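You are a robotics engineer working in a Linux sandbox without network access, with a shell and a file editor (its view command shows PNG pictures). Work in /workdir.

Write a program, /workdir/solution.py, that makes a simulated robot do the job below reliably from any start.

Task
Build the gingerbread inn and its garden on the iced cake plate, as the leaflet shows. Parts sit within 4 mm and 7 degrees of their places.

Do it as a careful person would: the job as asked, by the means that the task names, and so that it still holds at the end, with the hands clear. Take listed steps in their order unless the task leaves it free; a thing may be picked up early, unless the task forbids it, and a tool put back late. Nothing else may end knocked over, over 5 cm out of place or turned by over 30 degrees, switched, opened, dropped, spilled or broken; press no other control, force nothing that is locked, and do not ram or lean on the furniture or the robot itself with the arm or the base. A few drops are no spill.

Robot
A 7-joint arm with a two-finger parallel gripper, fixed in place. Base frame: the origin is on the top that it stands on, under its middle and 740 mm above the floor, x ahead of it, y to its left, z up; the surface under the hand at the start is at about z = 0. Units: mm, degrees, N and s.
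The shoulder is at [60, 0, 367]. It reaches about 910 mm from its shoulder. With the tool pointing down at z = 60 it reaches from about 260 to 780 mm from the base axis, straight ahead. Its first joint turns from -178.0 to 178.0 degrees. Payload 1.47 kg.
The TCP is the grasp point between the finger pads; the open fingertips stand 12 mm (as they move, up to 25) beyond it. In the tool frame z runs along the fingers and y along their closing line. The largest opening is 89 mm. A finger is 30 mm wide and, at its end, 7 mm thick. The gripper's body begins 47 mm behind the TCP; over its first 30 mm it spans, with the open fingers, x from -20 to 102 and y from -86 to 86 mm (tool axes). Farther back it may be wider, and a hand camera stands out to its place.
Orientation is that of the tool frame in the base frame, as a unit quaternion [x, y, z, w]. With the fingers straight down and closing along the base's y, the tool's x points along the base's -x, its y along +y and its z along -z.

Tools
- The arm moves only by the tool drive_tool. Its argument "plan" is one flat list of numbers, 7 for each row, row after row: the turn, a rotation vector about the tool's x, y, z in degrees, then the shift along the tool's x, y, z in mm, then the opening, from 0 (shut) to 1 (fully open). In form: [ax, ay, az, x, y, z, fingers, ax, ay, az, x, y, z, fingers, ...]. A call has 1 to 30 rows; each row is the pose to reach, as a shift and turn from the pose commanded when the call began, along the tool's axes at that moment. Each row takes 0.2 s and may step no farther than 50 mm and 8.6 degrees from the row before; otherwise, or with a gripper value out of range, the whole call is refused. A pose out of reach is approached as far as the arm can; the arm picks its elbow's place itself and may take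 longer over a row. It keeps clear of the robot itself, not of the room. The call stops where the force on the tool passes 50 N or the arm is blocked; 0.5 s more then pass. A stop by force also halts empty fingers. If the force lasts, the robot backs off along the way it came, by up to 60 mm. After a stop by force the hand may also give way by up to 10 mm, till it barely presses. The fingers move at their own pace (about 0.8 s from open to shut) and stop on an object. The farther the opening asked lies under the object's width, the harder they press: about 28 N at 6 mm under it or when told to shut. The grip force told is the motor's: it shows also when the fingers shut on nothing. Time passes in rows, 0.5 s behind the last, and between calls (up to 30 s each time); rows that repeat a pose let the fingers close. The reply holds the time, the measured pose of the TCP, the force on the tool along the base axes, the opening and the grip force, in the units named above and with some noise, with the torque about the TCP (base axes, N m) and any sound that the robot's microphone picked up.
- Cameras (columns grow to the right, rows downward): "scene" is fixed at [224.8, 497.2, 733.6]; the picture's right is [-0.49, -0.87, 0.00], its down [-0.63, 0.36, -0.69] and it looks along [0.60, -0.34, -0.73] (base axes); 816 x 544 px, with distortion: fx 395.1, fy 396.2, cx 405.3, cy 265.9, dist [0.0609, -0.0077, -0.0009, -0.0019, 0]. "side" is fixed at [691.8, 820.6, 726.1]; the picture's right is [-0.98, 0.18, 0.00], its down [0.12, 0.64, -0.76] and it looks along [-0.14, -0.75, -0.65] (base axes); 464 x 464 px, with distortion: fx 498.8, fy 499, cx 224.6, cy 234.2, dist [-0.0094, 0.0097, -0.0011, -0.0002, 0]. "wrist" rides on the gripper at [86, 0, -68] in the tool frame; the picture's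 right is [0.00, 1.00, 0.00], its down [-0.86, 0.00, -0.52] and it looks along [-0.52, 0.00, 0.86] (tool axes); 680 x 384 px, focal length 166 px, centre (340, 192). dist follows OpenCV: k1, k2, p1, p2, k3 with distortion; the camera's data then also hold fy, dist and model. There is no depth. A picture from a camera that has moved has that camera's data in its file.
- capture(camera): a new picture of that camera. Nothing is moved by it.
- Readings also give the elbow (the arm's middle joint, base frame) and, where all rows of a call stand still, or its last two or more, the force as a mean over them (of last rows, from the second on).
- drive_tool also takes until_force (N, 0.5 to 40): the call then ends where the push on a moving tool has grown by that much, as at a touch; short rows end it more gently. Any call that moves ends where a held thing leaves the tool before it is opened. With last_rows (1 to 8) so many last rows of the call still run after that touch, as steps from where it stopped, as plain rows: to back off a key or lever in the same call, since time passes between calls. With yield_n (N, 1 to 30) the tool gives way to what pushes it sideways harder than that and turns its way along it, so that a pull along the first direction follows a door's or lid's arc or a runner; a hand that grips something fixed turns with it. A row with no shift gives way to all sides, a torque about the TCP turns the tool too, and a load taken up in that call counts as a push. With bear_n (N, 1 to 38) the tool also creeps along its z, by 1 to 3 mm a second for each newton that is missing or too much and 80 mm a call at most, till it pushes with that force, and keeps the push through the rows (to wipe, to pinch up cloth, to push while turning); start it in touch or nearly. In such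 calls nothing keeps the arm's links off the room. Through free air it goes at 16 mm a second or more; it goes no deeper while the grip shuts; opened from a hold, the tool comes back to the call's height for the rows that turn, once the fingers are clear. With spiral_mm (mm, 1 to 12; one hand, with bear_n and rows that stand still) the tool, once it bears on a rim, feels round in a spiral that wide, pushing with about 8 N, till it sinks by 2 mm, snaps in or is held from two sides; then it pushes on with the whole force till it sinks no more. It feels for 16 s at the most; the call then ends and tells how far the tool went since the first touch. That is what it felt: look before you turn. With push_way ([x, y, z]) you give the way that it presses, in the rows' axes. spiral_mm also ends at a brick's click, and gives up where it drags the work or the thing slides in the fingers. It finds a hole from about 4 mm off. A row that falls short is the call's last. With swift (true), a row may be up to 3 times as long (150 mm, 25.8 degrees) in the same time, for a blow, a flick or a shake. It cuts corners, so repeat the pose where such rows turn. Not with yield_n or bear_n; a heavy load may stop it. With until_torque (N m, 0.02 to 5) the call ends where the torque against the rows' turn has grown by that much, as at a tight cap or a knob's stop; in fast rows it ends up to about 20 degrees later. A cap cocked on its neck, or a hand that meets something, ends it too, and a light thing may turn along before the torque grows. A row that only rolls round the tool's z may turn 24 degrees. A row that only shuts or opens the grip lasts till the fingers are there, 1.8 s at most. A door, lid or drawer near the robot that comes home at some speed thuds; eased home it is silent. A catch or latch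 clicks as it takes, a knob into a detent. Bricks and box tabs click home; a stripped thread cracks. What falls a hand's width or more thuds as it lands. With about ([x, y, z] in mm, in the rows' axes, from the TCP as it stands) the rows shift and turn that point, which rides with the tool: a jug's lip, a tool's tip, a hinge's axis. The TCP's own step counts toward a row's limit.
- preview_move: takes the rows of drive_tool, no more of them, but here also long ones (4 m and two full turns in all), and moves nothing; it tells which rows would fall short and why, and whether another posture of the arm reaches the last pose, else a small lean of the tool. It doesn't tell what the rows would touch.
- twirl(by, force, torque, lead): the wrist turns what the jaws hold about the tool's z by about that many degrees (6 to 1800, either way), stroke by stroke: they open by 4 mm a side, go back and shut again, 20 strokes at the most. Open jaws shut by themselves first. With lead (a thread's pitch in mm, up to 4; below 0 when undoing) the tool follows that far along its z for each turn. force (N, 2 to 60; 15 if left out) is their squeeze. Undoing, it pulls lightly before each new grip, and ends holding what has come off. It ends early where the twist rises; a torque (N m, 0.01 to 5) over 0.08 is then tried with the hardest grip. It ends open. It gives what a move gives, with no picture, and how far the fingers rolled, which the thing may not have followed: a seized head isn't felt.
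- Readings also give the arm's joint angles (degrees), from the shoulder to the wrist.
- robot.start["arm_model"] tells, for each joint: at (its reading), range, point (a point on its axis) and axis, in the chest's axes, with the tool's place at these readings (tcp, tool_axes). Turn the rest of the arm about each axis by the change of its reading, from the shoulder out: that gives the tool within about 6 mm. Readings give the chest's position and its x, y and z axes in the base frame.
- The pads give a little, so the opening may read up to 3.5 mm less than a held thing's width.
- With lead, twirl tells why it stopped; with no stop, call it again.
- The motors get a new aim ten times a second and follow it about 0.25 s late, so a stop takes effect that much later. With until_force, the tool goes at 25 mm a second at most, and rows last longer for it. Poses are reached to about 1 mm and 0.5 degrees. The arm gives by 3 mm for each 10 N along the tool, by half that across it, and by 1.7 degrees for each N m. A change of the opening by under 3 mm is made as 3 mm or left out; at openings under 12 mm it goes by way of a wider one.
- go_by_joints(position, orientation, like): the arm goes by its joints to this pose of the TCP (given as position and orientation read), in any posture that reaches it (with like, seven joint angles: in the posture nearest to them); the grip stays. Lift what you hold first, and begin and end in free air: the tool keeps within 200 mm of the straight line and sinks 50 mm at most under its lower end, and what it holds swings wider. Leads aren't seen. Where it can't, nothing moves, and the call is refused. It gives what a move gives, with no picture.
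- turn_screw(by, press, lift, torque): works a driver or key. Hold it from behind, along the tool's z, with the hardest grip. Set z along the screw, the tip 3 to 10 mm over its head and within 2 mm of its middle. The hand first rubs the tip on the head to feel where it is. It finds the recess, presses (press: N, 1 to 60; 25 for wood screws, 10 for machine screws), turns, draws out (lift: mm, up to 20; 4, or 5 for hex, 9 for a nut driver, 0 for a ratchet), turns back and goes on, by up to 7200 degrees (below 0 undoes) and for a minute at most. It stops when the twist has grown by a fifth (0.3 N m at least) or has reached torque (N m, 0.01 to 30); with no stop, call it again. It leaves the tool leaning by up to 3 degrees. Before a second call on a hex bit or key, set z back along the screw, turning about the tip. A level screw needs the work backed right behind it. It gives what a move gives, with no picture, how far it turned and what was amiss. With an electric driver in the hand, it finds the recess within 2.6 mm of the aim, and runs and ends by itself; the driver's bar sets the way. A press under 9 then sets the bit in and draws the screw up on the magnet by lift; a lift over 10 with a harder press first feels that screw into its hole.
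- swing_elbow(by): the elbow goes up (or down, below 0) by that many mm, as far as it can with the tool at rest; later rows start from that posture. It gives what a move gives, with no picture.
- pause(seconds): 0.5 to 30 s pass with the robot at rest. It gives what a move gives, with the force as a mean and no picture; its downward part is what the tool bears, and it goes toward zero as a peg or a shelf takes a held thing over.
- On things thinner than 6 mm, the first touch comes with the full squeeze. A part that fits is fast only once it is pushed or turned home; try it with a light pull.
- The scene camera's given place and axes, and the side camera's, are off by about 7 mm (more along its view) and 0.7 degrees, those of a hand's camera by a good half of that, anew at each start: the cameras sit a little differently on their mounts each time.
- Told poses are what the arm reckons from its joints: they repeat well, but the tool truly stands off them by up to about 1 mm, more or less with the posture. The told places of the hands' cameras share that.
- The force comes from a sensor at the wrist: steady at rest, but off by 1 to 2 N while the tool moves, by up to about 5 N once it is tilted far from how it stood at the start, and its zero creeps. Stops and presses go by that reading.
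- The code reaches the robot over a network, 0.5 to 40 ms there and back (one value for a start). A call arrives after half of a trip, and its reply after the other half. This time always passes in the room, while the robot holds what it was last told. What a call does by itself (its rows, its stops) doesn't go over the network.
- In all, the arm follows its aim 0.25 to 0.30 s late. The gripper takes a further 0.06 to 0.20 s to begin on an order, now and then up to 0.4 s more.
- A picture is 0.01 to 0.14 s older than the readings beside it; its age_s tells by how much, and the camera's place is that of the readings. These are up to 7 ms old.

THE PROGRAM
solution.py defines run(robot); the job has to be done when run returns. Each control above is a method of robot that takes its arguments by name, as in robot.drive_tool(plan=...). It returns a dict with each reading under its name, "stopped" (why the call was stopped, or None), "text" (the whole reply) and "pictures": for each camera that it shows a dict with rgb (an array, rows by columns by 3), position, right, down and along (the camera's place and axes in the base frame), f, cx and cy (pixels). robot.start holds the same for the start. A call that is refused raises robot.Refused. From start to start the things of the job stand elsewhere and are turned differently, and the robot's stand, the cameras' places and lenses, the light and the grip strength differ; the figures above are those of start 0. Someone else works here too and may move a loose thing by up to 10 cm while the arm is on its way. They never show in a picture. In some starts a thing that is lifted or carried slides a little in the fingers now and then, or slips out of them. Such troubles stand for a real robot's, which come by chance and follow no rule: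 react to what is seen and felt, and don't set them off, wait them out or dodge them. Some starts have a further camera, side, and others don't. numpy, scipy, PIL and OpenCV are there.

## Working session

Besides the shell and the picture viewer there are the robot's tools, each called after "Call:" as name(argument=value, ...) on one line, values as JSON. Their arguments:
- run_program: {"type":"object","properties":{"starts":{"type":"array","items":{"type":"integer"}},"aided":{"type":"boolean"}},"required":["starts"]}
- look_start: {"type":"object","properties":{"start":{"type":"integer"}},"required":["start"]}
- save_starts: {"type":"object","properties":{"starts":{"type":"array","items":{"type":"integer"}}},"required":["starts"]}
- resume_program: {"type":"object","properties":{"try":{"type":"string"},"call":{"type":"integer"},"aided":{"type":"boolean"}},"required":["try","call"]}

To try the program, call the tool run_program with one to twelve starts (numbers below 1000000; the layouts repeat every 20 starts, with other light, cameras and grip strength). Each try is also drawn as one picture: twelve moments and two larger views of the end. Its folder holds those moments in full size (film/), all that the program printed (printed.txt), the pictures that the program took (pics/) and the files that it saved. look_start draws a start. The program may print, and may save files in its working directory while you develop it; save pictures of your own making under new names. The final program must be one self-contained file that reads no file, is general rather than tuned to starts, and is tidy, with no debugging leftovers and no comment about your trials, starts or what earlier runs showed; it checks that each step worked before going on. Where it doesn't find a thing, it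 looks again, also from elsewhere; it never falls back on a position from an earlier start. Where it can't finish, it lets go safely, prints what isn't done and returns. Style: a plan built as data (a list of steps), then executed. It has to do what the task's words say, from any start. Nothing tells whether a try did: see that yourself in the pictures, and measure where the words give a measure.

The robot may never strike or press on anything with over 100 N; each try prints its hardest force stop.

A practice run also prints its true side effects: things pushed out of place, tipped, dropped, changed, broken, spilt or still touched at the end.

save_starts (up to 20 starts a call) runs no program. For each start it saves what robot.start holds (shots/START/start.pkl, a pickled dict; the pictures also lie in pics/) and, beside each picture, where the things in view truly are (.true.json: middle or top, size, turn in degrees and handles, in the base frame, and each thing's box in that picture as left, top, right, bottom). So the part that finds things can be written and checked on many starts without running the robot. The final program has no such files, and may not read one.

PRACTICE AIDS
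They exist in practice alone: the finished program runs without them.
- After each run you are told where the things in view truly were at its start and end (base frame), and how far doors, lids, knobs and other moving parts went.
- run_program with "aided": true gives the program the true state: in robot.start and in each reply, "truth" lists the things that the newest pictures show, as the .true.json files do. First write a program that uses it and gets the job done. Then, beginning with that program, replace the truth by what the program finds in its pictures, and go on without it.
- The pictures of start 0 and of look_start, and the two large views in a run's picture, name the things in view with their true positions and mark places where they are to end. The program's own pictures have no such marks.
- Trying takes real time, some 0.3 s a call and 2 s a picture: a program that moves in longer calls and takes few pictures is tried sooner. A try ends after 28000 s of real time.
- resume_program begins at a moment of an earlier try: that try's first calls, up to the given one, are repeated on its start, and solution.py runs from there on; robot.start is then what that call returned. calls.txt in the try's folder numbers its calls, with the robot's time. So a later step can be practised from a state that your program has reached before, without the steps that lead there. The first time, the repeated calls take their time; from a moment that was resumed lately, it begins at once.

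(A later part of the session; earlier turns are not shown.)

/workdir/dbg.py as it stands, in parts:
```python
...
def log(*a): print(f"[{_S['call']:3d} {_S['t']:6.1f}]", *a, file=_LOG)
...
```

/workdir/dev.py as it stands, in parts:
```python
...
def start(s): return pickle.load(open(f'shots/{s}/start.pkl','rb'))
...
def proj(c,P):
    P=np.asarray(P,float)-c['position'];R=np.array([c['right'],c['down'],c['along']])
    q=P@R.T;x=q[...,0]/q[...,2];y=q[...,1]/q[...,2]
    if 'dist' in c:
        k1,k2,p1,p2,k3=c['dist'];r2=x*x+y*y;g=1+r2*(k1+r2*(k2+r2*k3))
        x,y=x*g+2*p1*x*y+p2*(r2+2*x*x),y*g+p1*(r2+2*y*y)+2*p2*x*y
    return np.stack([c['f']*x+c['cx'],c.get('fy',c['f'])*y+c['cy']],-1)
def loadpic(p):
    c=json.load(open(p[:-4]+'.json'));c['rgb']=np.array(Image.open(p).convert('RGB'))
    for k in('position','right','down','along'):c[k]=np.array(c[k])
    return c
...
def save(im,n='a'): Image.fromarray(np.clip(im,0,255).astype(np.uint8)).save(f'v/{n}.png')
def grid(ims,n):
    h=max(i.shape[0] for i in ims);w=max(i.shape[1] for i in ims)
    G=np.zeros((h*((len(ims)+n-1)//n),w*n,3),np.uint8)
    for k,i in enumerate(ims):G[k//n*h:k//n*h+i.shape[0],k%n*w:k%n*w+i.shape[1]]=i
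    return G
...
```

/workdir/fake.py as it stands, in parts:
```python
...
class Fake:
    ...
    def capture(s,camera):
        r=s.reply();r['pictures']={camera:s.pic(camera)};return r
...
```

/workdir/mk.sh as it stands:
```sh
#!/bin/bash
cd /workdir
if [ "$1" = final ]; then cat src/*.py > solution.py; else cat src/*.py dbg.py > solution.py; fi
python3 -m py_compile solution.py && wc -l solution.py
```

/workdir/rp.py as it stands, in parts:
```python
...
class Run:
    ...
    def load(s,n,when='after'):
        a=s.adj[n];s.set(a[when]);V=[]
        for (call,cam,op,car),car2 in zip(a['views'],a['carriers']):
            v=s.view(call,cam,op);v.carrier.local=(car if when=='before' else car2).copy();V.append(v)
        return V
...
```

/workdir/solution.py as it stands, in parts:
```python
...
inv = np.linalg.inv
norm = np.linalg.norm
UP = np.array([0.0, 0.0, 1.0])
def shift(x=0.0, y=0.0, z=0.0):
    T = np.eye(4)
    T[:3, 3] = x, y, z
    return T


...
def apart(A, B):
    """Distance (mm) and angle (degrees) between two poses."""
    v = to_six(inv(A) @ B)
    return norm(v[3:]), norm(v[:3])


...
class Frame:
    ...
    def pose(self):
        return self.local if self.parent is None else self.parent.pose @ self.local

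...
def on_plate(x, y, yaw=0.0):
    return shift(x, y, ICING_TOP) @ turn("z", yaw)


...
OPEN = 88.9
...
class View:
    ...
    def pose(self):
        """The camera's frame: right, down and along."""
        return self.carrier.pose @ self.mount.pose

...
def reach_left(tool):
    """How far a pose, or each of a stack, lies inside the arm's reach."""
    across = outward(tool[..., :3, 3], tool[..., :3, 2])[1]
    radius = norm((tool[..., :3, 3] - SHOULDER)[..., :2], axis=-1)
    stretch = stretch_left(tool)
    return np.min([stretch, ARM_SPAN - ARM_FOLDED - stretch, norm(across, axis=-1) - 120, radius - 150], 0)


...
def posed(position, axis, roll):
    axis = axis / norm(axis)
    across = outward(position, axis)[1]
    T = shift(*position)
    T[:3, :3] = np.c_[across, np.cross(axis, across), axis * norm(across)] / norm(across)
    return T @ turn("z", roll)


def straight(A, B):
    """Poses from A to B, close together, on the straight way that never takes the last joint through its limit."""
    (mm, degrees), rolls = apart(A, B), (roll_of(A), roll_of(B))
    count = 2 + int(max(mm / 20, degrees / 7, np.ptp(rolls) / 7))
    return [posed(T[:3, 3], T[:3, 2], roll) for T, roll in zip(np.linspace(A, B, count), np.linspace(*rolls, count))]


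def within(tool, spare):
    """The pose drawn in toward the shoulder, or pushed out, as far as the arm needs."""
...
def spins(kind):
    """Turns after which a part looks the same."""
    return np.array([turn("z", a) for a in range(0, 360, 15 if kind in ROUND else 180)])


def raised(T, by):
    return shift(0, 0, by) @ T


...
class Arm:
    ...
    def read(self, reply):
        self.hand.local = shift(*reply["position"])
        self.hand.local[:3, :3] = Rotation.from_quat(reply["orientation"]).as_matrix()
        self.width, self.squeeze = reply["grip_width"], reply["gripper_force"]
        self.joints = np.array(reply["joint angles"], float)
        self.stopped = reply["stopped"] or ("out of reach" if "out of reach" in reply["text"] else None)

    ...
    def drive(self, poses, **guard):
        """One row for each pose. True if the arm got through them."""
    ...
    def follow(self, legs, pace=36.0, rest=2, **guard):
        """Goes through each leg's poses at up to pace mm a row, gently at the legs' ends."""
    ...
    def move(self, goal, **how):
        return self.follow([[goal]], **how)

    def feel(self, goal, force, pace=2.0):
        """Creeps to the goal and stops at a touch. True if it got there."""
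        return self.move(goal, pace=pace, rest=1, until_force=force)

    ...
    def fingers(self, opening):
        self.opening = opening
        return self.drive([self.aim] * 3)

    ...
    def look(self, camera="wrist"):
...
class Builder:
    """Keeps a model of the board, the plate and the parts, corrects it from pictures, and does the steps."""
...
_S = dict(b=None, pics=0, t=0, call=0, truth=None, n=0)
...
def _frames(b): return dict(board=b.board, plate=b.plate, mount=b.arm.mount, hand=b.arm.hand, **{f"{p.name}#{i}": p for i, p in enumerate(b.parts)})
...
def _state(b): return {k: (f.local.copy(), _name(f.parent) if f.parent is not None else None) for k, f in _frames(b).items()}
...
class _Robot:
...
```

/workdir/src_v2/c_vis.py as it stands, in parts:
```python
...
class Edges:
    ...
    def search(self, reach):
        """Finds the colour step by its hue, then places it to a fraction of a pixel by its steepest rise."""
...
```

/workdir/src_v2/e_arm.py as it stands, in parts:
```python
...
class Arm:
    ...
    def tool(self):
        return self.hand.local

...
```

```bash
cd /workdir; cat > gs.py <<'E'
import re,sys,glob,numpy as np,collections
import cv2
rows=[]
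for d in sorted(sum((glob.glob(f'runs/{a}*') for a in sys.argv[1:]),[])):
    mode=None
    for l in open(d+'/log.txt'):
        t=l[13:].strip()
        if m:=re.match(r'pick (.*?)#\d+ c\d+ tool(.*)',t): tool=m[2]
        if t.startswith('put'): mode='put';cur=[];
        if t.startswith('set_back'): mode=None
        if t.startswith('drive'): last=t
        if mode and (m:=re.match(r'SEAT (\w+) gumdrop (\d+) (\S+) \[(.*)\]',t)):
            if m[2]=='0': rows.append((d[5:],m[1],tool,cur,re.search(r'w \S+ g \S+',last)[0]))
            cur.append((*np.array(m[4].split(),float),float(m[3]),'stopped' in last))
for c in ('orange','purple','yellow','red'):
    print(c)
    for r in rows:
        if r[1]==c: print('  ',r[0],r[2],r[4],len(r[3]),'first',np.array(r[3][0][:3]),'last',np.array(r[3][-1][:3]), 'stopped' if r[3][-1][3] else '')
E
python3 gs.py 017 018
```

```text
orange
   017_start24 [ 0.  -0.   0.  -0.   0.  31.2] w 16.6 g 3.6 1 first [-0.5  0.1  0.1] last [-0.5  0.1  0.1] 
   017_start30 [ 0.  -0.   0.  -0.   0.  31.2] w 16.8 g 4.4 1 first [ 0.2 -0.1  0. ] last [ 0.2 -0.1  0. ] stopped
   017_start37 [ 0.  -0.   0.  -0.   0.  31.2] w 16.4 g 4.3 1 first [0.4 0.  0.6] last [0.4 0.  0.6] 
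   017_start38 [ 0.  -0.   0.  -0.   0.  31.2] w 16.3 g 3.3 1 first [-0.5 -0.5  0.4] last [-0.5 -0.5  0.4] 
   017_start39 [ 0.  -6.   0.  -2.6  0.  31.1] w 16.9 g 4.0 1 first [0.2 0.  0.2] last [0.2 0.  0.2] 
   018_start22 [ 0.  -0.   0.  -0.   0.  31.2] w 16.4 g 4.1 1 first [-0.  -0.3  0.5] last [-0.  -0.3  0.5] 
   018_start23 [ 0.  -0.   0.  -0.   0.  31.2] w 16.8 g 4.2 1 first [-0.2  0.5  0.3] last [-0.2  0.5  0.3] 
   018_start26 [ 0.  -0.   0.  -0.   0.  31.2] w 16.3 g 3.3 1 first [ 0.3 -0.1 -0.1] last [ 0.3 -0.1 -0.1] stopped
   018_start27 [ 0.  -0.   0.  -0.   0.  31.2] w 16.4 g 2.7 1 first [-0.2  0.3 -0.1] last [-0.2  0.3 -0.1] stopped
   018_start28 [ 0.  -0.   0.  -0.   0.  31.2] w 16.7 g 4.4 1 first [-0.5  0.   0.2] last [-0.5  0.   0.2] 
   018_start31 [ 0.  -0.   0.  -0.   0.  31.2] w 16.4 g 3.4 1 first [0.3 0.1 0.2] last [0.3 0.1 0.2] 
   018_start32 [ 0.  -0.   0.  -0.   0.  31.2] w 16.7 g 4.5 1 first [0.1 0.1 0.2] last [0.1 0.1 0.2] 
   018_start35 [ 0.  -0.   0.  -0.   0.  31.2] w 16.7 g 3.7 1 first [-0.   0.2 -0.3] last [-0.   0.2 -0.3] 
   018_start36 [ 0.   6.   0.  -0.4  0.  32.1] w 16.3 g 3.6 15 first [-0.1 -0.6  2.6] last [0.9 1.1 2.2] stopped
   018_start36 [ 0.   6.   0.  -0.4  0.  32.1] w 17.2 g 3.5 15 first [-0.   0.3  2.8] last [ 1.6 -0.1  1.8] stopped
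   018_start36 [ 0.   6.   0.  -0.4  0.  32.1] w 16.3 g 4.3 15 first [ 0.3 -0.6  1.8] last [ 1.  -0.5  1.5] stopped
   018_start36 [ 0.   6.   0.  -0.4  0.  32.1] w 17.2 g 4.1 1 first [-0.1 -0.2  0.9] last [-0.1 -0.2  0.9] 
purple
   017_start24 [ 0.  -6.   0.  -8.6  0.  31.1] w 16.6 g 3.2 4 first [ 0.7 -0.   1.6] last [1.3 0.9 0.9] stopped
   017_start30 [  0.  -12.    0.   -8.1   0.   30.7] w 16.8 g 3.2 1 first [ 0.2 -0.   0.2] last [ 0.2 -0.   0.2] 
   017_start37 [ 0.  -6.   0.  -8.6  0.  31.1] w 16.4 g 3.0 7 first [ 0.8 -0.2  1.5] last [ 1.2 -0.1  1. ] stopped
   017_start38 [ 0.  -6.   0.  -8.6  0.  31.1] w 16.3 g 4.0 4 first [ 0.1 -0.   2.4] last [1.2 0.3 1.2] 
   017_start39 [  0.  -12.    0.   -8.1   0.   30.7] w 16.9 g 4.4 1 first [-0.2 -0.2  0.3] last [-0.2 -0.2  0.3] 
   018_start22 [ 0.  -6.   0.  -8.6  0.  31.1] w 16.4 g 3.4 1 first [ 0.3 -0.3  0.9] last [ 0.3 -0.3  0.9] 
   018_start23 [ 0.  -6.   0.  -8.6  0.  31.1] w 16.0 g 3.5 1 first [0.4 0.2 0.6] last [0.4 0.2 0.6] 
   018_start26 [ 0.  -6.   0.  -8.6  0.  31.1] w 16.3 g 2.5 1 first [ 0.1 -0.5  0.5] last [ 0.1 -0.5  0.5] 
   018_start27 [ 0.  -6.   0.  -8.6  0.  31.1] w 16.4 g 2.6 2 first [-0.1 -0.3  1.4] last [0.6 0.2 0.9] stopped
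   018_start28 [ 0.  -6.   0.  -8.6  0.  31.1] w 16.7 g 4.1 15 first [ 0.5 -0.5  2.4] last [0.5 0.6 0.8] stopped
   018_start31 [ 0.  -6.   0.  -8.6  0.  31.1] w 16.4 g 3.4 2 first [ 0.4 -0.2  1.8] last [ 0.7 -0.   1.1] 
   018_start32 [ 0.  -6.   0.  -8.6  0.  31.1] w 16.7 g 5.9 4 first [-0.2 -0.2  2.4] last [ 0.8 -0.7  1.3] stopped
   018_start35 [ 0.  -6.   0.  -8.6  0.  31.1] w 16.7 g 2.6 4 first [ 0.3 -0.2  2.7] last [ 0.8 -0.2  1. ] stopped
   018_start36 [ 0.  -6.   0.  -8.6  0.  31.1] w 16.8 g 4.5 1 first [-0.1 -0.5 -0.1] last [-0.1 -0.5 -0.1] 
yellow
   017_start24 [  0.  -12.    0.   -8.1   0.   30.7] w 16.9 g 3.7 1 first [-0.3 -0.3  0.7] last [-0.3 -0.3  0.7] 
   017_start30 [  0.  -12.    0.   -8.1   0.   30.7] w 16.3 g 4.5 1 first [-0.1 -0.2  0.7] last [-0.1 -0.2  0.7] stopped
   017_start37 [  0.  -12.    0.   -8.1   0.   30.7] w 16.8 g 4.1 1 first [-0.2 -0.4  0.4] last [-0.2 -0.4  0.4] 
   017_start38 [  0.  -12.    0.   -8.1   0.   30.7] w 16.6 g 3.0 1 first [-0.1 -0.1  0.2] last [-0.1 -0.1  0.2] 
   017_start39 [  0.  -12.    0.   -8.1   0.   30.7] w 16.9 g 3.7 1 first [-0.2  0.2  0.3] last [-0.2  0.2  0.3] 
   018_start22 [ 0.  -6.   0.  -8.6  0.  31.1] w 16.8 g 3.5 15 first [-0.  -0.1  3.7] last [0.2 0.4 2.1] stopped
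   018_start22 [ 0.  -6.   0.  -8.6  0.  31.1] w 16.8 g 4.0 1 first [-0.6 -0.1  1.1] last [-0.6 -0.1  1.1] stopped
   018_start23 [ 0.  -6.   0.  -8.6  0.  31.1] w 16.8 g 4.3 15 first [-0.5  0.1  2.7] last [-2.2  2.   4.5] stopped
   018_start23 [ 0.  -6.   0.  -8.6  0.  31.1] w 16.8 g 6.1 15 first [-0.4  0.1  2.1] last [-0.6  1.5  1.3] stopped
   018_start23 [ 0.  -6.   0.  -8.6  0.  31.1] w 16.8 g 4.0 2 first [-0.2 -1.   2. ] last [-0.4  0.6  0.9] stopped
   018_start26 [ 0.  -6.   0.  -8.6  0.  31.1] w 16.8 g 2.9 15 first [-0.1 -0.6  2.3] last [0.6 1.  2.4] stopped
   018_start26 [ 0.  -6.   0.  -8.6  0.  31.1] w 16.8 g 4.1 8 first [ 0.2 -0.3  2.3] last [-0.8 -0.2  1.1] stopped
   018_start27 [ 0.  -6.   0.  -8.6  0.  31.1] w 16.8 g 2.6 8 first [ 0.1 -0.3  1.8] last [-0.9 -0.7  0.1] stopped
   018_start28 [ 0.  -6.   0.  -8.6  0.  31.1] w 16.7 g 4.6 2 first [-0.1 -0.4  1.8] last [-0.1 -0.1  1.2] stopped
   018_start31 [ 0.  -6.   0.  -8.6  0.  31.1] w 16.8 g 3.6 6 first [-0.1 -0.4  2.1] last [-0.5 -0.8  1.2] stopped
   018_start32 [ 0.  -6.   0.  -8.6  0.  31.1] w 16.4 g 3.7 6 first [-0.9  0.1  1.6] last [-0.5 -0.5  1. ] stopped
   018_start35 [ 0.  -6.   0.  -8.6  0.  31.1] w 16.7 g 4.5 5 first [ 0.3 -0.2  1.3] last [-0.9 -0.3  1. ] stopped
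   018_start36 [  0.  -12.    0.   -8.1   0.   31.7] w 16.8 g 3.3 1 first [-0.2  0.3  0.2] last [-0.2  0.3  0.2] 
red
   017_start24 [ 0.  -0.   0.  -0.   0.  31.2] w 16.6 g 3.4 1 first [-0.3  0.2  0.5] last [-0.3  0.2  0.5] 
   017_start30 [ 0.  -0.   0.  -0.   0.  31.2] w 16.8 g 3.9 1 first [-0.1  0.   0.1] last [-0.1  0.   0.1] 
   017_start37 [ 0.  -0.   0.  -0.   0.  31.2] w 16.4 g 3.5 1 first [0.1 0.3 0.1] last [0.1 0.3 0.1] 
   017_start38 [ 0.  -0.   0.  -0.   0.  31.2] w 16.3 g 2.3 2 first [ 0.4 -0.5  4. ] last [-0.2  0.8  1. ] stopped
   017_start39 [ 0.  -0.   0.  -0.   0.  31.2] w 16.9 g 3.0 7 first [0.3 0.2 2.5] last [ 1.4 -0.8  0.4] 
   018_start22 [ 0.  -0.   0.  -0.   0.  31.2] w 16.4 g 2.7 1 first [-0.3  0.3  0.1] last [-0.3  0.3  0.1] 
   018_start23 [ 0.  -0.   0.  -0.   0.  31.2] w 16.5 g 3.7 1 first [ 0.2 -0.3 -0.6] last [ 0.2 -0.3 -0.6] stopped
   018_start26 [ 0.  -0.   0.  -0.   0.  31.2] w 16.3 g 2.4 1 first [ 0.2 -0.4  0. ] last [ 0.2 -0.4  0. ] 
   018_start27 [ 0.  -0.   0.  -0.   0.  31.2] w 16.4 g 3.4 1 first [-0.6 -0.2 -0.4] last [-0.6 -0.2 -0.4] 
   018_start28 [ 0.  -0.   0.  -0.   0.  31.2] w 16.7 g 4.8 6 first [-0.3 -0.6  1.6] last [ 0.3 -0.6  1.2] stopped
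   018_start31 [ 0.  -0.   0.  -0.   0.  31.2] w 16.4 g 2.8 1 first [-0.2 -0.1  0.3] last [-0.2 -0.1  0.3] 
   018_start32 [ 0.  -0.   0.  -0.   0.  31.2] w 16.7 g 5.2 2 first [ 0.  -0.6  2.2] last [ 0.6  1.  -0.3] 
   018_start35 [ 0.  -0.   0.  -0.   0.  31.2] w 17.1 g 2.8 1 first [ 0.4 -0.1 -0.1] last [ 0.4 -0.1 -0.1] 
   018_start36 [ 0.  -0.   0.  -0.   0.  31.2] w 17.2 g 4.8 1 first [ 0.2 -0.1  1.2] last [ 0.2 -0.1  1.2] stopped
```

```bash
cd /workdir; cat xbase.py; cat x5.py; cat load.py; cat dev.py; n=$(grep -n "pick yellow" runs/018_start23/log.txt | head -1 | cut -d: -f1); sed -n "$n,+40p" runs/018_start23/log.txt | sed 's/ J \[.*\]//; s/: the force on the tool.*//' | grep -v SEAT | cut -c1-200; ls runs/018_start23 runs/018_start23/pics | head -20
```

```text
import numpy as np, pickle, time
from scipy.spatial.transform import Rotation as Rot
np.set_printoptions(precision=2,suppress=True,linewidth=170)
def mk(R,p):
    T=np.eye(4);T[:3,:3]=R;T[:3,3]=p;return T
def rot(ax,a): return Rot.from_euler(ax,a,degrees=True).as_matrix()
def down(yaw=0,pitch=0,roll=0):
    return rot('z',yaw)@np.diag([-1.,1,-1])@rot('y',pitch)@rot('x',roll)
def pose(r): return mk(Rot.from_quat(r['orientation']).as_matrix(),r['position'])
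inv=np.linalg.inv
class X:
    def __init__(s,robot):
        s.r=robot;s.cmd=pose(robot.start);s.g=1.;s.log=[];s.last=robot.start
        pl=[t for t in robot.start['truth'] if 'plate' in t['name']]
        if pl: s.P=mk(rot('z',pl[0]['yaw']),[*pl[0]['centre'][:2],0])
    def rows(s,Ts,g=None,**k):
        if g is not None:s.g=g
        plan=[]
        for T in Ts:
            D=inv(s.cmd)@T
            plan+=[*np.degrees(Rot.from_matrix(D[:3,:3]).as_rotvec()),*D[:3,3],s.g]
        r=s.r.drive_tool(plan=[float(v) for v in plan],**k)
        e=inv(Ts[-1])@pose(r)
        short=np.linalg.norm(e[:3,3])>6 or np.linalg.norm(Rot.from_matrix(e[:3,:3]).as_rotvec())>.05
        if short or r['stopped']: print(r['text'])
        s.cmd=Ts[-1] if not (r['stopped'] or short) else pose(r)
        s.last=r
        e=inv(Ts[-1])@pose(r)
        print('t',r['t'],'at',(inv(s.P)@pose(r))[:3,3],'err',e[:3,3],np.degrees(Rot.from_matrix(e[:3,:3]).as_rotvec()),'F',r['contact_force'],'w',r['grip_width'],r['gripper_force'],r['stopped'],r['joint angles'])
        return r
    def go(s,R,p,g=None,step=40,hold=1,**k):
        T=s.P@mk(R,p);A=s.cmd
        rv=Rot.from_matrix(A[:3,:3].T@T[:3,:3]).as_rotvec();d=T[:3,3]-A[:3,3]
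        n=max(1,int(np.ceil(max(np.linalg.norm(d)/step,np.degrees(np.linalg.norm(rv))/8))))
        Ts=[mk(A[:3,:3]@Rot.from_rotvec(rv*i/n).as_matrix(),A[:3,3]+d*i/n) for i in range(1,n+1)]+[T]*hold
        for i in range(0,len(Ts),30): r=s.rows(Ts[i:i+30],g,**k)
        return r
    def cam(s,R,c,**k):
        return s.go(R,np.array(c)-R@[86,0,-68],**k)
    def shot(s,name,cam='wrist'):
        r=s.r.capture(camera=cam);r['name']=name;r['read']={k:v for k,v in s.last.items() if k!='pictures'};r['cmd']=s.cmd;r['P']=s.P;s.log.append(r)
        pickle.dump(s.log,open('log.pkl','wb'));return r

def run(robot):
    robot = _Robot(robot)
    b = Builder(robot); arm = b.arm
    rng = np.random.default_rng(int(abs(arm.tool[0, 3]) * 10))
    data = []
    try:
        log('J', arm.joints); arm.unwind(arm.tool)
        b.survey()
        names = ['gumdrop', 'fence', 'pointed fir', 'stick', 'wall', 'gumdrop', 'sign', 'ridge', 'split fir', 'gable', 'gumdrop', 'gumdrop']
        used = []
        for k, kind in enumerate(names):
            ps = [p for p in b.parts if p.kind == kind and p not in used]; part = ps[rng.integers(len(ps))]; used.append(part)
            try:
                pts = b.obstacles(part); grip = choose_grip(b.reach, kind, part.pose, part.pose, pts, pts)
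                b.pick(part, grip)
                h = rng.choice([0, 10, 25]); off = rng.normal(size=2) * (25 if kind == 'gumdrop' else 5)
                lean = rng.normal() * 6
                T = shift(*off, h) @ arm.aim @ turn('x', lean)
                arm.move(T)
                log('DROP', part.name, h + 30, off, lean)
            except Trouble: pass
            arm.fingers(part.width + 30)
            at = part.pose.copy(); b.held = None; part.put(at, b.board)
            arm.move(b.reach.within(raised(arm.aim, 50)), pace=10)
            calls = []; truths = []
            for roll in (-100, 0, 100):
                arm.opening = OPEN
                b.travel(b.reach.within(b.reach.posed(at[:3, 3] * (1, 1, 0) + (0, 0, 170), -UP, roll), 15))
                v = arm.look(); calls.append((v.call, 'wrist', v.opening)); truths += _S['truth'] or []
            v = arm.look('scene'); calls.append((v.call, 'scene', OPEN)); truths += _S['truth'] or []
            data.append(dict(part=_name(part), views=calls, state=_state(b), truth=truths)); pickle.dump(data, open('drops.pkl', 'wb'))
            part.local = shift(0, 0, -500)
    except Exception:
        log(traceback.format_exc()); print(traceback.format_exc()[-600:])
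    log("END"); pickle.dump(_state(b), open("end.pkl", "wb"))
from dev import *
import glob as _g
for _f in sorted(_g.glob('src/*.py')): exec(compile(open(_f).read(),_f,'exec'))
import json,glob,pickle,os,numpy as np,cv2
from PIL import Image
from scipy.spatial.transform import Rotation as Rot
np.set_printoptions(precision=2,suppress=True,linewidth=170)
STARTS=[s for s in range(20) if s!=9]
def start(s): return pickle.load(open(f'shots/{s}/start.pkl','rb'))
def things(s):
    ths={}
    for f in glob.glob(f'shots/{s}/pics/*.true.json'):
        for th in json.load(open(f))['things']: ths[(th['name'],tuple(th['centre']))]=th
    return list(ths.values())
def Tz(x,y,a,z=0):
    T=np.eye(4);T[:3,:3]=Rot.from_euler('z',a,degrees=True).as_matrix();T[:3,3]=x,y,z;return T
def plateT(s):
    pl=[t for t in things(s) if 'plate' in t['name']][0]
    return Tz(*pl['centre'][:2],pl['yaw'])
def ap(T,p): return np.asarray(p,float)@T[:3,:3].T+T[:3,3]
def proj(c,P):
    P=np.asarray(P,float)-c['position'];R=np.array([c['right'],c['down'],c['along']])
    q=P@R.T;x=q[...,0]/q[...,2];y=q[...,1]/q[...,2]
    if 'dist' in c:
        k1,k2,p1,p2,k3=c['dist'];r2=x*x+y*y;g=1+r2*(k1+r2*(k2+r2*k3))
        x,y=x*g+2*p1*x*y+p2*(r2+2*x*x),y*g+p1*(r2+2*y*y)+2*p2*x*y
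    return np.stack([c['f']*x+c['cx'],c.get('fy',c['f'])*y+c['cy']],-1)
def loadpic(p):
    c=json.load(open(p[:-4]+'.json'));c['rgb']=np.array(Image.open(p).convert('RGB'))
    for k in('position','right','down','along'):c[k]=np.array(c[k])
    return c
def ortho(c,T,o,u,v,w,h,res,interp=cv2.INTER_CUBIC):
    U,V=np.meshgrid((np.arange(int(w/res))+.5)*res,(np.arange(int(h/res))+.5)*res)
    P=np.array(o,float)+U[...,None]*np.array(u,float)+V[...,None]*np.array(v,float)
    m=(proj(c,ap(T,P))-0.5).astype(np.float32)
    return cv2.remap(c['rgb'],m[...,0],m[...,1],interp)
def save(im,n='a'): Image.fromarray(np.clip(im,0,255).astype(np.uint8)).save(f'v/{n}.png')
def grid(ims,n):
    h=max(i.shape[0] for i in ims);w=max(i.shape[1] for i in ims)
    G=np.zeros((h*((len(ims)+n-1)//n),w*n,3),np.uint8)
    for k,i in enumerate(ims):G[k//n*h:k//n*h+i.shape[0],k%n*w:k%n*w+i.shape[1]]=i
    return G
def og(c,o,u,v,w,h,res,step=10,T=np.eye(4),gain=1.):
    im=np.clip(ortho(c,T,o,u,v,w,h,res)*float(gain),0,255).astype(np.uint8)
    iu=int(np.argmax(np.abs(u)));iv=int(np.argmax(np.abs(v)))
    for a in range(int(np.ceil(min(o[iu],o[iu]+w*u[iu])/step))*step,int(max(o[iu],o[iu]+w*u[iu]))+1,step):
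        X=int(round((a-o[iu])/u[iu]/res-.5))
        cv2.putText(im,str(a),(X-10,11),0,.38,(255,255,0),1)
        for b in range(int(np.ceil(min(o[iv],o[iv]+h*v[iv])/step))*step,int(max(o[iv],o[iv]+h*v[iv]))+1,step):
            Y=int(round((b-o[iv])/v[iv]/res-.5));cv2.drawMarker(im,(X,Y),(0,255,255),cv2.MARKER_CROSS,5,1)
            if X<step/res: cv2.putText(im,str(b),(0,Y+4),0,.38,(255,255,0),1)
    return im
def cal():
    C=pickle.load(open('cal_003_start8.pkl','rb'));Ti=np.linalg.inv(Tz(0.3,-.9,-.35))
    for c in C:
        c['position']=ap(Ti,c['position'])
        for k in('right','down','along'):c[k]=Ti[:3,:3]@c[k]
    return C
[341  651.6] pick yellow gumdrop#16 c8 tool[ 0.  -6.   0.  -8.6  0.  31.1]
[342  657.2]     drive n20  at [-143.9 -170.4   84.9] F [-0.   0.5  0.2] w 50.0 g 0.1  
[343  657.2]   fit63 yellow gumdrop#16 [ 0.  -0.   0.   1.2 -0.1 -0. ] (30, 30) 0.1s
[344  658.8]     drive n4  at [-142.3 -170.6   66.7] F [-0.1  0.3  0.5] w 32.0 g 0.0  
[345  660.8]     drive n7 {'until_force': 5} at [-143.  -171.    45.5] F [-0.3  0.2  0.1] w 32.0 g 0.0  
[345  660.8] SHARES 30/30 roo+:0.90 spl+:0.95 poi+:0.88 yel*:0.81 red:0.70
[346  662.2]     drive n3  at [-143.1 -171.    45.5] F [-0.4  0.1  0.2] w 16.8 g 3.6  
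[347  663.9]     drive n6  at [-142.8 -170.9   79.6] F [ 0.1  0.3 -0.1] w 16.8 g 3.6  
[347  663.9] put gumdrop@[-35.  -57.5] c8 tool[ 0.  -6.   0.  -8.6  0.  31.1]
[348  668.8]     drive n21  at [-35.  -66.4  93.3] F [-0.2  0.1 -0.2] w 16.8 g 4.1  
[349  668.8]   fit64 plate [-0.   0.   0.  -0.2 -0.2  0. ] (175, 180) 0.2s
[350  670.8]     drive n6 {'until_force': 4} at [-34.8 -67.   71.4] F [-0.3  0.3 -0.3] w 16.8 g 4.2  
[351  670.8]   fit65 plate [ 0.   0.   0.  -0.1 -0.4 -0.1] (176, 187) 0.2s
[352  672.2]     drive n3  at [-34.7 -66.1  70.5] F [ 0.1  0.  -0.2] w 16.8 g 4.1  
[353  674.6]     drive n11 {'until_force': 2.0} at [-35.5 -66.6  64.1] F [-0.2  0.1 -0.1] w 16.8 g 4.3 stopped in row 10
[354  676.0]     drive n4  at [-34.6 -66.2  67.2] F [-0.4  0.4 -0.5] w 16.8 g 3.6  
[355  677.3]     drive n7 {'until_force': 2.0} at [-34.4 -66.1  65.2] F [-0.5 -0.1  0.1] w 16.8 g 4.2 stopped in row 4
[356  678.6]     drive n4  at [-34.9 -67.3  68.2] F [-0.  -0.  -0.3] w 16.8 g 4.5  
[357  680.3]     drive n8 {'until_force': 2.0} at [-35.  -67.9  64.4] F [-0.3 -0.   0.2] w 16.8 g 3.9 stopped in row 6
[358  681.7]     drive n4  at [-34.8 -65.2  67.4] F [ 0.  -0.2 -0.3] w 16.8 g 3.3  
[359  683.3]     drive n7 {'until_force': 2.0} at [-35.1 -65.8  63.9] F [-0.6  0.1 -0.2] w 16.8 g 3.9 stopped in row 5
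[360  684.7]     drive n4  at [-35.4 -67.2  66.1] F [-0.1  0.2 -0.5] w 16.8 g 4.3  
[361  686.3]     drive n6 {'until_force': 2.0} at [-35.4 -67.4  64.3] F [-0.7  0.3  0.2] w 16.8 g 4.4 stopped in row 5
[362  687.7]     drive n4  at [-34.6 -66.4  66.7] F [-0.4 -0.2 -0.1] w 16.8 g 4.2  
[363  689.3]     drive n7 {'until_force': 2.0} at [-34.7 -66.7  64.3] F [-1.1  0.1 -0.4] w 16.8 g 3.8 stopped in row 5
[364  690.7]     drive n4  at [-34.9 -65.7  67.4] F [-0.   0.1 -0.2] w 16.8 g 4.1  
[365  692.2]     drive n7 {'until_force': 2.0} at [-35.  -65.6  64.9] F [-0.6  0.3  0.1] w 16.8 g 4.1 stopped in row 5
[366  693.6]     drive n4  at [-35.8 -67.4  66.9] F [-0.2 -0.1 -0.1] w 16.8 g 4.0  
[367  695.4]     drive n7 {'until_force': 2.0} at [-35.7 -67.4  63.9] F [-0.2  0.3 -0.1] w 16.8 g 3.8 stopped in row 6
[368  696.8]     drive n4  at [-33.8 -66.7  66.9] F [-0.2 -0.1 -0.4] w 16.8 g 4.4  
[369  698.0]     drive n7 {'until_force': 2.0} at [-33.9 -66.7  65.7] F [-1.1 -0.1  0.2] w 16.8 g 4.1 stopped in row 4
[370  699.4]     drive n4  at [-36.4 -66.4  68.8] F [ 0.  -0.1 -0.5] w 16.8 g 3.2  
runs/018_start23:
adj.pkl
calls.txt
end.pkl
film
film.png
log.txt
pics
printed.txt
solution.py

runs/018_start23/pics:
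000_scene.json
000_scene.png
000_side.json
000_side.png
000_wrist.json
000_wrist.png
003_wrist.json
003_wrist.png
```

```bash
cd /workdir; cat > xr.py <<'E'
"""python3 xr.py RUN FIT exp.py : builds solution.py = dev build + state of that fit + experiment"""
import sys,pickle,glob,subprocess
subprocess.run('./mk.sh',shell=True)
a=pickle.load(open(glob.glob(f'runs/{sys.argv[1]}*')[0]+'/adj.pkl','rb'))[int(sys.argv[2])]['after']
st={k:(L.round(6).tolist(),p) for k,(L,p) in a.items()}
open('solution.py','a').write(f'''
_STATE={st!r}
def _resume(robot):
    b = Builder(robot); F = _frames(b)
    for k, (L, p) in _STATE.items():
        if k == 'hand': continue
        L = np.array(L); L[:3, :3] = Rotation.from_matrix(L[:3, :3]).as_matrix()
        if not (isinstance(F[k], Part) and p == 'board' and np.allclose(L, F[k].home, atol=1e-4)): F[k].local = L
        F[k].parent = F[p] if p else None
        if p == 'hand': b.held = F[k]
    b.located = True
    b.arm.opening = b.arm.width if not b.held else b.held.width - (0.75 if b.held.stuff == 'fir' else 3.0 if b.held.kind == 'gumdrop' else 4.5)
    return b
def run(robot):
    robot = _Robot(robot)
    try: experiment(_resume(robot), robot)
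    except Exception:
        log(traceback.format_exc()); print(traceback.format_exc()[-600:])
    pickle.dump(_state(_S['b']), open("end.pkl", "wb"))
'''+open(sys.argv[3]).read())
E
cat > e1.py <<'E'
def experiment(b, robot):
    arm = b.arm; part = b.held
    goal = min(b.plate.pose @ on_plate(-35, -57.5) @ spins('gumdrop') @ inv(part.local), key=lambda T: apart(T, arm.tool)[1])
    P = b.plate.pose[:3, :3]
    def wrench():
        r = robot.pause(seconds=1.5); return np.array(r.get('mean force', r['contact_force'])), np.array(r['moment']), r
    f0, m0, r = wrench(); log(r['text'])
    for dx, dy in ((0, 0), (-0.8, 0), (-1.6, 0), (-0.8, 0.8), (-0.8, -0.8), (-0.8, 0)):
        g = shift(*P @ (dx, dy, 0)) @ goal
        arm.move(raised(g, 7), rest=3)
        arm.feel(g, 2.0, 1.0)
        arm.drive([arm.aim] * 8, bear_n=2.5, push_way=(-arm.aim[2, :3]).tolist()); arm.aim = arm.tool
        f, m, r = wrench(); f = P.T @ (f - f0); m = P.T @ (m - m0)
        log('PROBE', dx, dy, (arm.tool - goal)[:3, 3] @ P, 'F', f, 'M(Nmm)', m * 1000)
        arm.look()
        if dx == 0: arm.look('side'); arm.look('scene')
    arm.fingers(25); arm.look(); arm.move(raised(arm.aim, 30), pace=9); arm.look()
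E
python3 xr.py 018_start23 65 e1.py; sed -n 350,354p runs/018_start23/calls.txt | cut -c1-150
```

```text
1675 solution.py
350 670.8 s drive_tool
351 670.8 s capture
352 672.2 s drive_tool
353 674.6 s drive_tool
354 676.0 s drive_tool
```

Call:
resume_program(try="018_start23", call=352, aided=true)

```text
start 23: the program ran to its end; ended at 723 s after 37 calls; force stops 0; side effects: none; picture: runs/019_start23/film.png
truly, at the start (base frame, mm): iced cake plate middle [325.0, -348.0, 29.0], turned 0.0 degrees; gingerbread side wall middle [45.0, -460.0, 44.0], turned 0.0 degrees; gingerbread gable middle [46.0, -252.0, 77.0], turned 0.0 degrees; gingerbread roof middle [45.0, -356.0, 62.0], turned 0.0 degrees; split fir biscuit middle [551.0, -308.0, 52.0], turned 0.0 degrees; pointed fir biscuit middle [551.0, -256.0, 60.0], turned 0.0 degrees; gingerbread fence middle [560.0, -360.0, 32.0], turned 0.0 degrees; gingerbread side wall middle [44.0, -512.0, 44.0], turned 0.0 degrees; gingerbread gable middle [46.0, -304.0, 77.0], turned 0.0 degrees; gingerbread roof middle [45.0, -408.0, 62.0], turned 0.0 degrees; split fir biscuit middle [651.0, -309.0, 52.0], turned 0.0 degrees; pointed fir biscuit middle [651.0, -257.0, 60.0], turned 0.0 degrees; gingerbread fence middle [560.0, -412.0, 32.0], turned 0.0 degrees; gingerbread sign middle [660.0, -375.0, 45.0], turned 0.0 degrees; short peppermint stick middle [409.0, -518.0, 44.0], turned 0.0 degrees; short peppermint stick middle [464.0, -519.0, 44.0], turned 0.0 degrees
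truly, at the end (base frame, mm): iced cake plate middle [325.0, -348.0, 29.0], turned 0.0 degrees; gingerbread side wall middle [270.0, -312.0, 60.0], turned -90.0 degrees; gingerbread gable middle [326.0, -357.0, 93.0], turned 0.0 degrees; gingerbread roof middle [285.0, -312.0, 126.0], turned -89.0 degrees; split fir biscuit middle [204.0, -301.0, 68.0], turned -91.0 degrees; pointed fir biscuit middle [203.0, -302.0, 76.0], turned -1.0 degrees; gingerbread fence middle [560.0, -360.0, 32.0], turned 0.0 degrees; gingerbread side wall middle [380.0, -313.0, 60.0], turned -90.0 degrees; gingerbread gable middle [325.0, -267.0, 93.0], turned -1.0 degrees; gingerbread roof middle [366.0, -313.0, 126.0], turned 91.0 degrees; split fir biscuit middle [448.0, -303.0, 68.0], turned -91.0 degrees; pointed fir biscuit middle [449.0, -303.0, 76.0], turned -1.0 degrees; gingerbread fence middle [560.0, -412.0, 32.0], turned 0.0 degrees; gingerbread sign middle [660.0, -375.0, 45.0], turned 0.0 degrees; short peppermint stick middle [409.0, -518.0, 44.0], turned 0.0 degrees; short peppermint stick middle [464.0, -519.0, 44.0], turned 0.0 degrees
```

```bash
cd /workdir; grep -n "PROBE" runs/019_start23/log.txt; head -20 runs/019_start23/log.txt; ls runs/019_start23/pics; python3 - <<'E'
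from dev import *
ps=sorted(glob.glob('runs/019_start23/pics/*wrist.png'))
ims=[cv2.resize(loadpic(p)['rgb'][150:270,270:410],None,fx=4,fy=4,interpolation=cv2.INTER_CUBIC) for p in ps]
save(grid(ims,3))
E
```

```text
18:[  5  681.8] PROBE 0 0 [ 0.1 -0.2  1.7] F [-0.6  0.1  2.5] M(Nmm) [ 131.7 -118.1   20.1]
23:[ 12  689.3] PROBE -0.8 0 [-0.5 -0.1  1.6] F [-0.6  0.   2.3] M(Nmm) [  51.7 -119.3   10.1]
28:[ 17  696.8] PROBE -1.6 0 [-1.4 -0.1  2.3] F [2.3 0.5 2.4] M(Nmm) [ 41.4 -99.4 -19.9]
33:[ 22  704.5] PROBE -0.8 0.8 [-0.7  0.7  0.8] F [-0.5 -0.2  2.5] M(Nmm) [ 121.9 -128.3   20.1]
38:[ 27  712.1] PROBE -0.8 -0.8 [-0.8 -0.1  1.4] F [1.6 2.1 2.5] M(Nmm) [ 51.4 -99.3 -19.9]
43:[ 32  719.9] PROBE -0.8 0 [-0.6 -0.   0.7] F [-0.6  1.   3. ] M(Nmm) [  91.7 -118.7    0.1]
[  1  674.2]     pause n0 {'seconds': 1.5} at [-34.8 -66.5  70.4] F [ 0.2  0.1 -0.3] w 16.8 g 3.8 J [-49  32 -13 122  18  34  15]  
[  1  674.2] t: 674.2
position: [289.3, -414.2, 70.4]
orientation: [-0.7, 0.712, 0.036, 0.04]
contact_force: [0.2, 0.1, -0.3]
mean force: [0.02, -0.08, -0.27]
moment: [-0.01, 0.02, 0.0]
grip_width: 16.8
gripper_force: 3.8
joint angles: [-48.6, 31.6, -12.9, 121.6, 18.3, 34.0, 15.1]
elbow: [181.0, -156.0, 590.1]
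chest position: [0.2, -0.1, 367.1]
chest axes: [[1.0, 0.0, 0.0], [0.0, 1.0, 0.0], [0.0, 0.0, 1.0]]
[  2  675.8]     drive n5  at [-35.3 -66.7  68.3] F [-0.1 -0.  -0.2] w 16.8 g 4.1 J [-48  32 -13 122  18  34  15]  
[  3  677.6]     drive n8 {'until_force': 2.0} at [-35.1 -66.6  64.5] F [-0.3 -0.2 -0.2] w 16.8 g 4.3 J [-48  32 -13 121  18  33  15] stopped in row 6: the force on the tool changed by as much as was aske 
[  4  679.8]     drive n8 {'bear_n': 2.5, 'push_way': [0.10444369189150851, -0.003192689181318976, 0.9945256768730828]} at [-34.9 -66.9  63.1] F [-0.8 -0.1  2.2] w 16.8 g 3.8 J [-49  33 -13 121  18  33  15]  
[  5  681.8]     pause n0 {'seconds': 1.5} at [-35.  -66.9  63.1] F [-0.6 -0.2  2.4] w 16.8 g 4.1 J [-49  33 -13 121  18  33  15]  
[  5  681.8] PROBE 0 0 [ 0.1 -0.2  1.7] F [-0.6  0.1  2.5] M(Nmm) [ 131.7 -118.1   20.1]
[  9  683.6]     drive n5  at [-35.5 -66.3  67.3] F [ 0.1  0.1 -0.4] w 16.8 g 3.6 J [-48  32 -13 122  18  34  16]  
[ 10  685.1]     drive n8 {'until_force': 2.0} at [-35.4 -66.8  64.5] F [-0.1  0.1 -0.3] w 16.8 g 3.9 J [-48  33 -13 121  18  33  16] stopped in row 5: the force on the tool changed by as much as was aske 
406_wrist.json
406_wrist.png
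407_side.json
407_side.png
408_scene.json
408_scene.png
413_wrist.json
413_wrist.png
418_wrist.json
418_wrist.png
423_wrist.json
423_wrist.png
428_wrist.json
428_wrist.png
434_wrist.json
434_wrist.png
436_wrist.json
436_wrist.png
438_wrist.json
438_wrist.png
```

View /workdir/v/a.png

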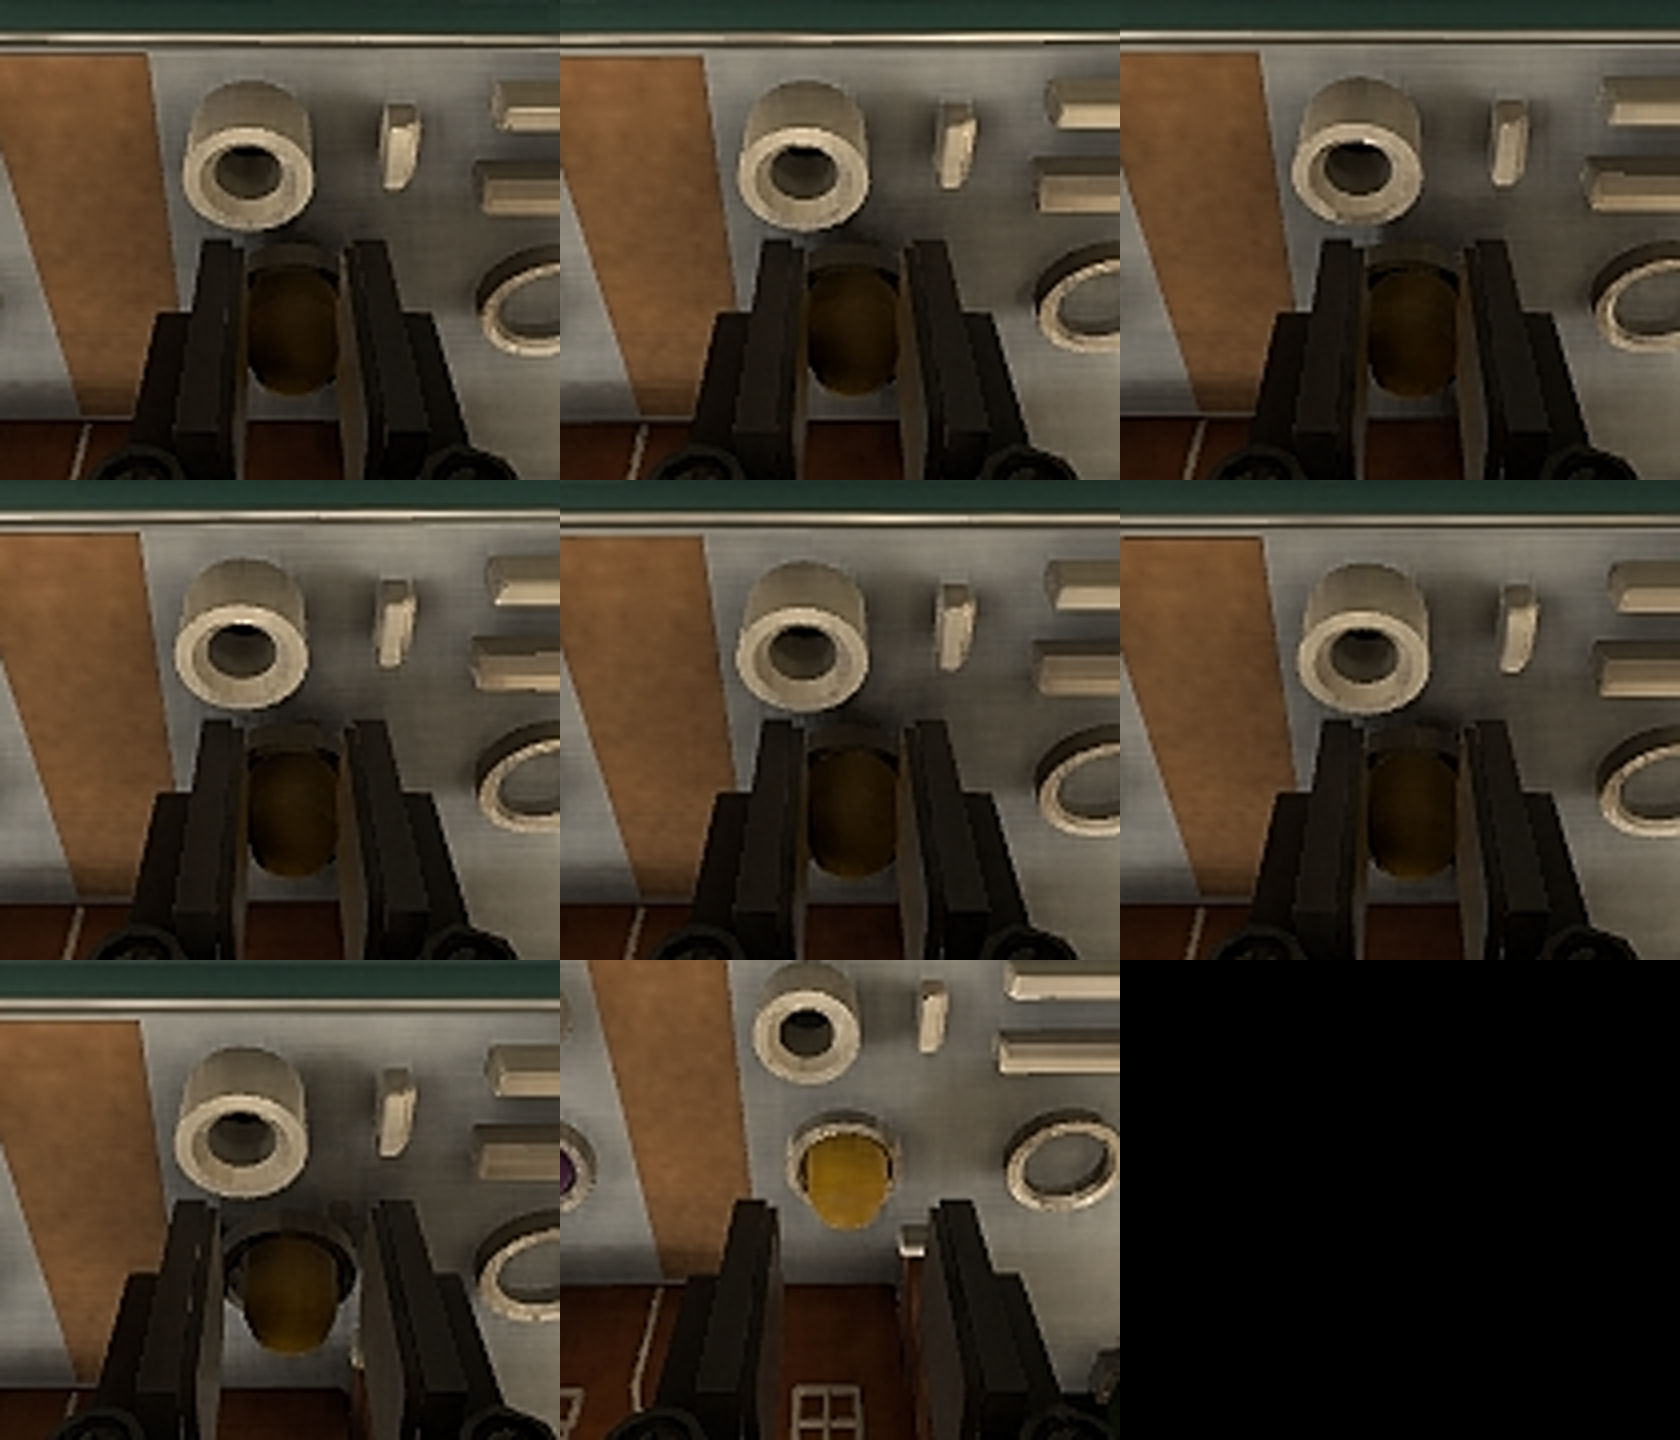

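```bash
cd /workdir; python3 - <<'E'
from dev import *
ims=[]
for n in ('407_side','408_scene'):
    c=loadpic(f'runs/019_start23/pics/{n}.png');u,v=proj(c,[300,-400,150]).astype(int);print(u,v)
    ims.append(cv2.resize(c['rgb'][max(0,v-70):v+70,max(0,u-60):u+60],None,fx=7,fy=7,interpolation=cv2.INTER_CUBIC))
save(grid(ims,2))
E
```

```text
189 173
488 309
```

View /workdir/v/a.png

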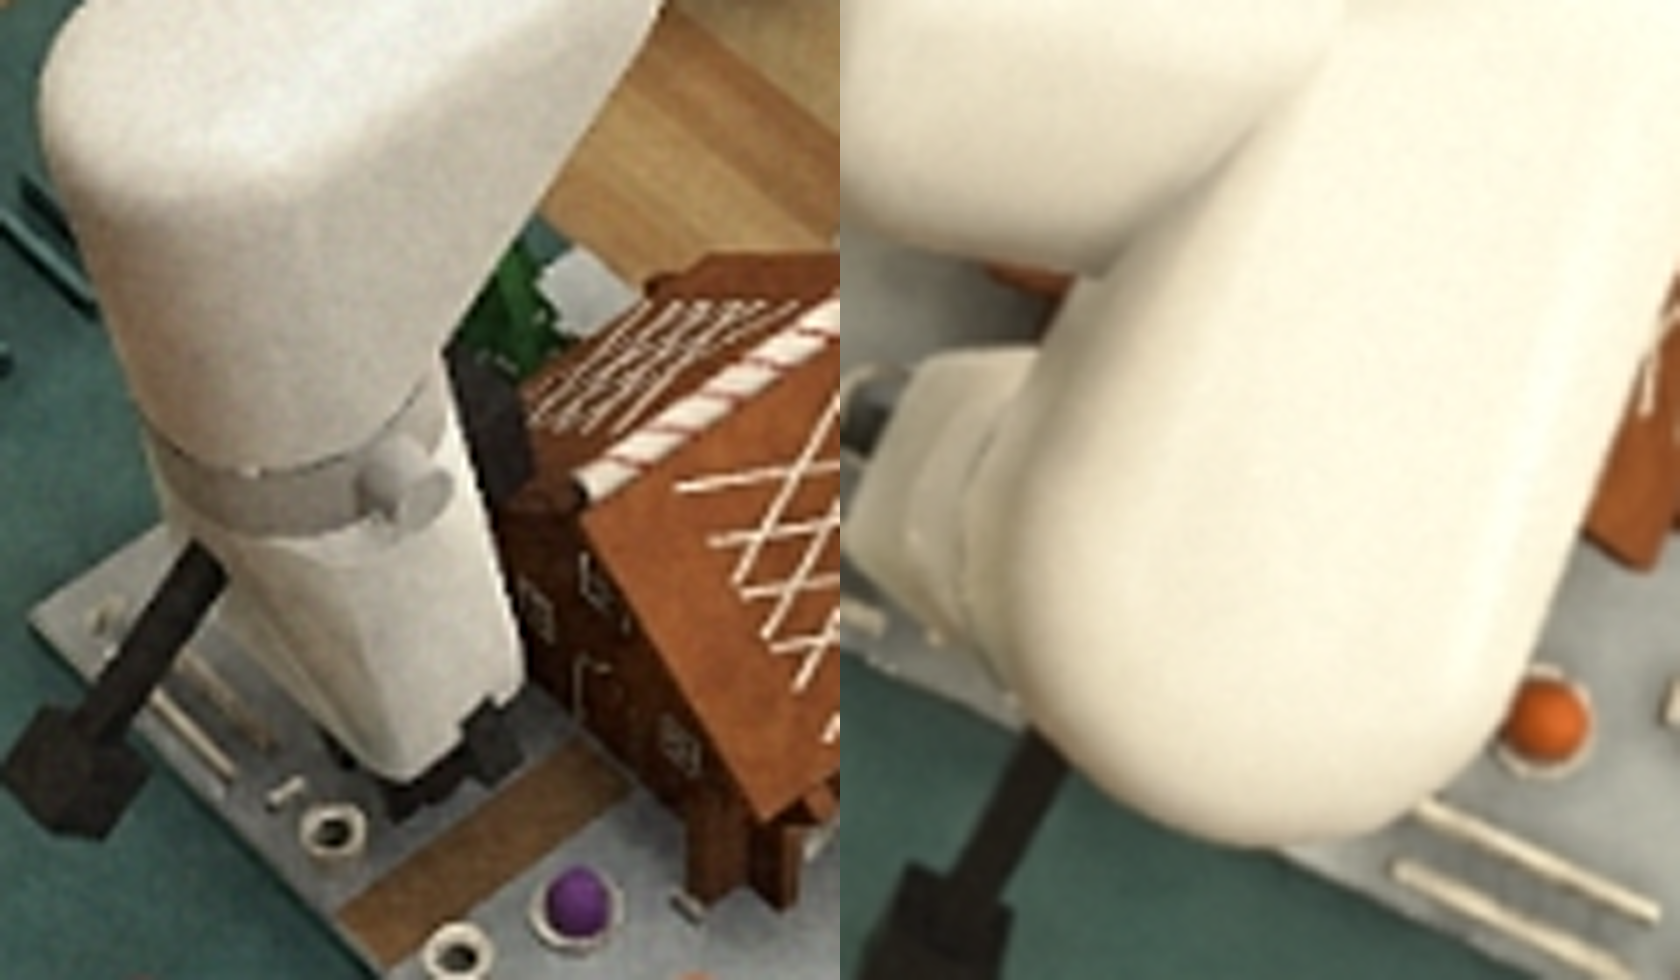

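```bash
cd /workdir; ./mk.sh; cat >> solution.py <<'E'
def run(robot):
    robot = _Robot(robot); b = Builder(robot); arm = b.arm
    c = robot.start['pictures']['scene']; eye = np.array(c['position']); al = np.array(c['along']); dn = np.array(c['down'])
    look = al - 0.25 * dn; look /= norm(look)
    axis = -UP + look * look[2]; axis /= norm(axis)
    mid = eye + 330 * look; out = []
    for roll in (0, -45, -90, -135, -160, 45, 90, 135, 160):
        G = posed(mid + 110 * axis, axis, roll); log(reach_left(G))
        arm.opening = 18 if roll < 0 else OPEN
        arm.follow([straight(arm.tool, within(G, 10))])
        r = robot.capture(camera='scene'); out.append((arm.tool.copy(), r['pictures']['scene'], arm.width))
    pickle.dump(out, open('hand.pkl', 'wb'))
E
```

```text
1675 solution.py
```

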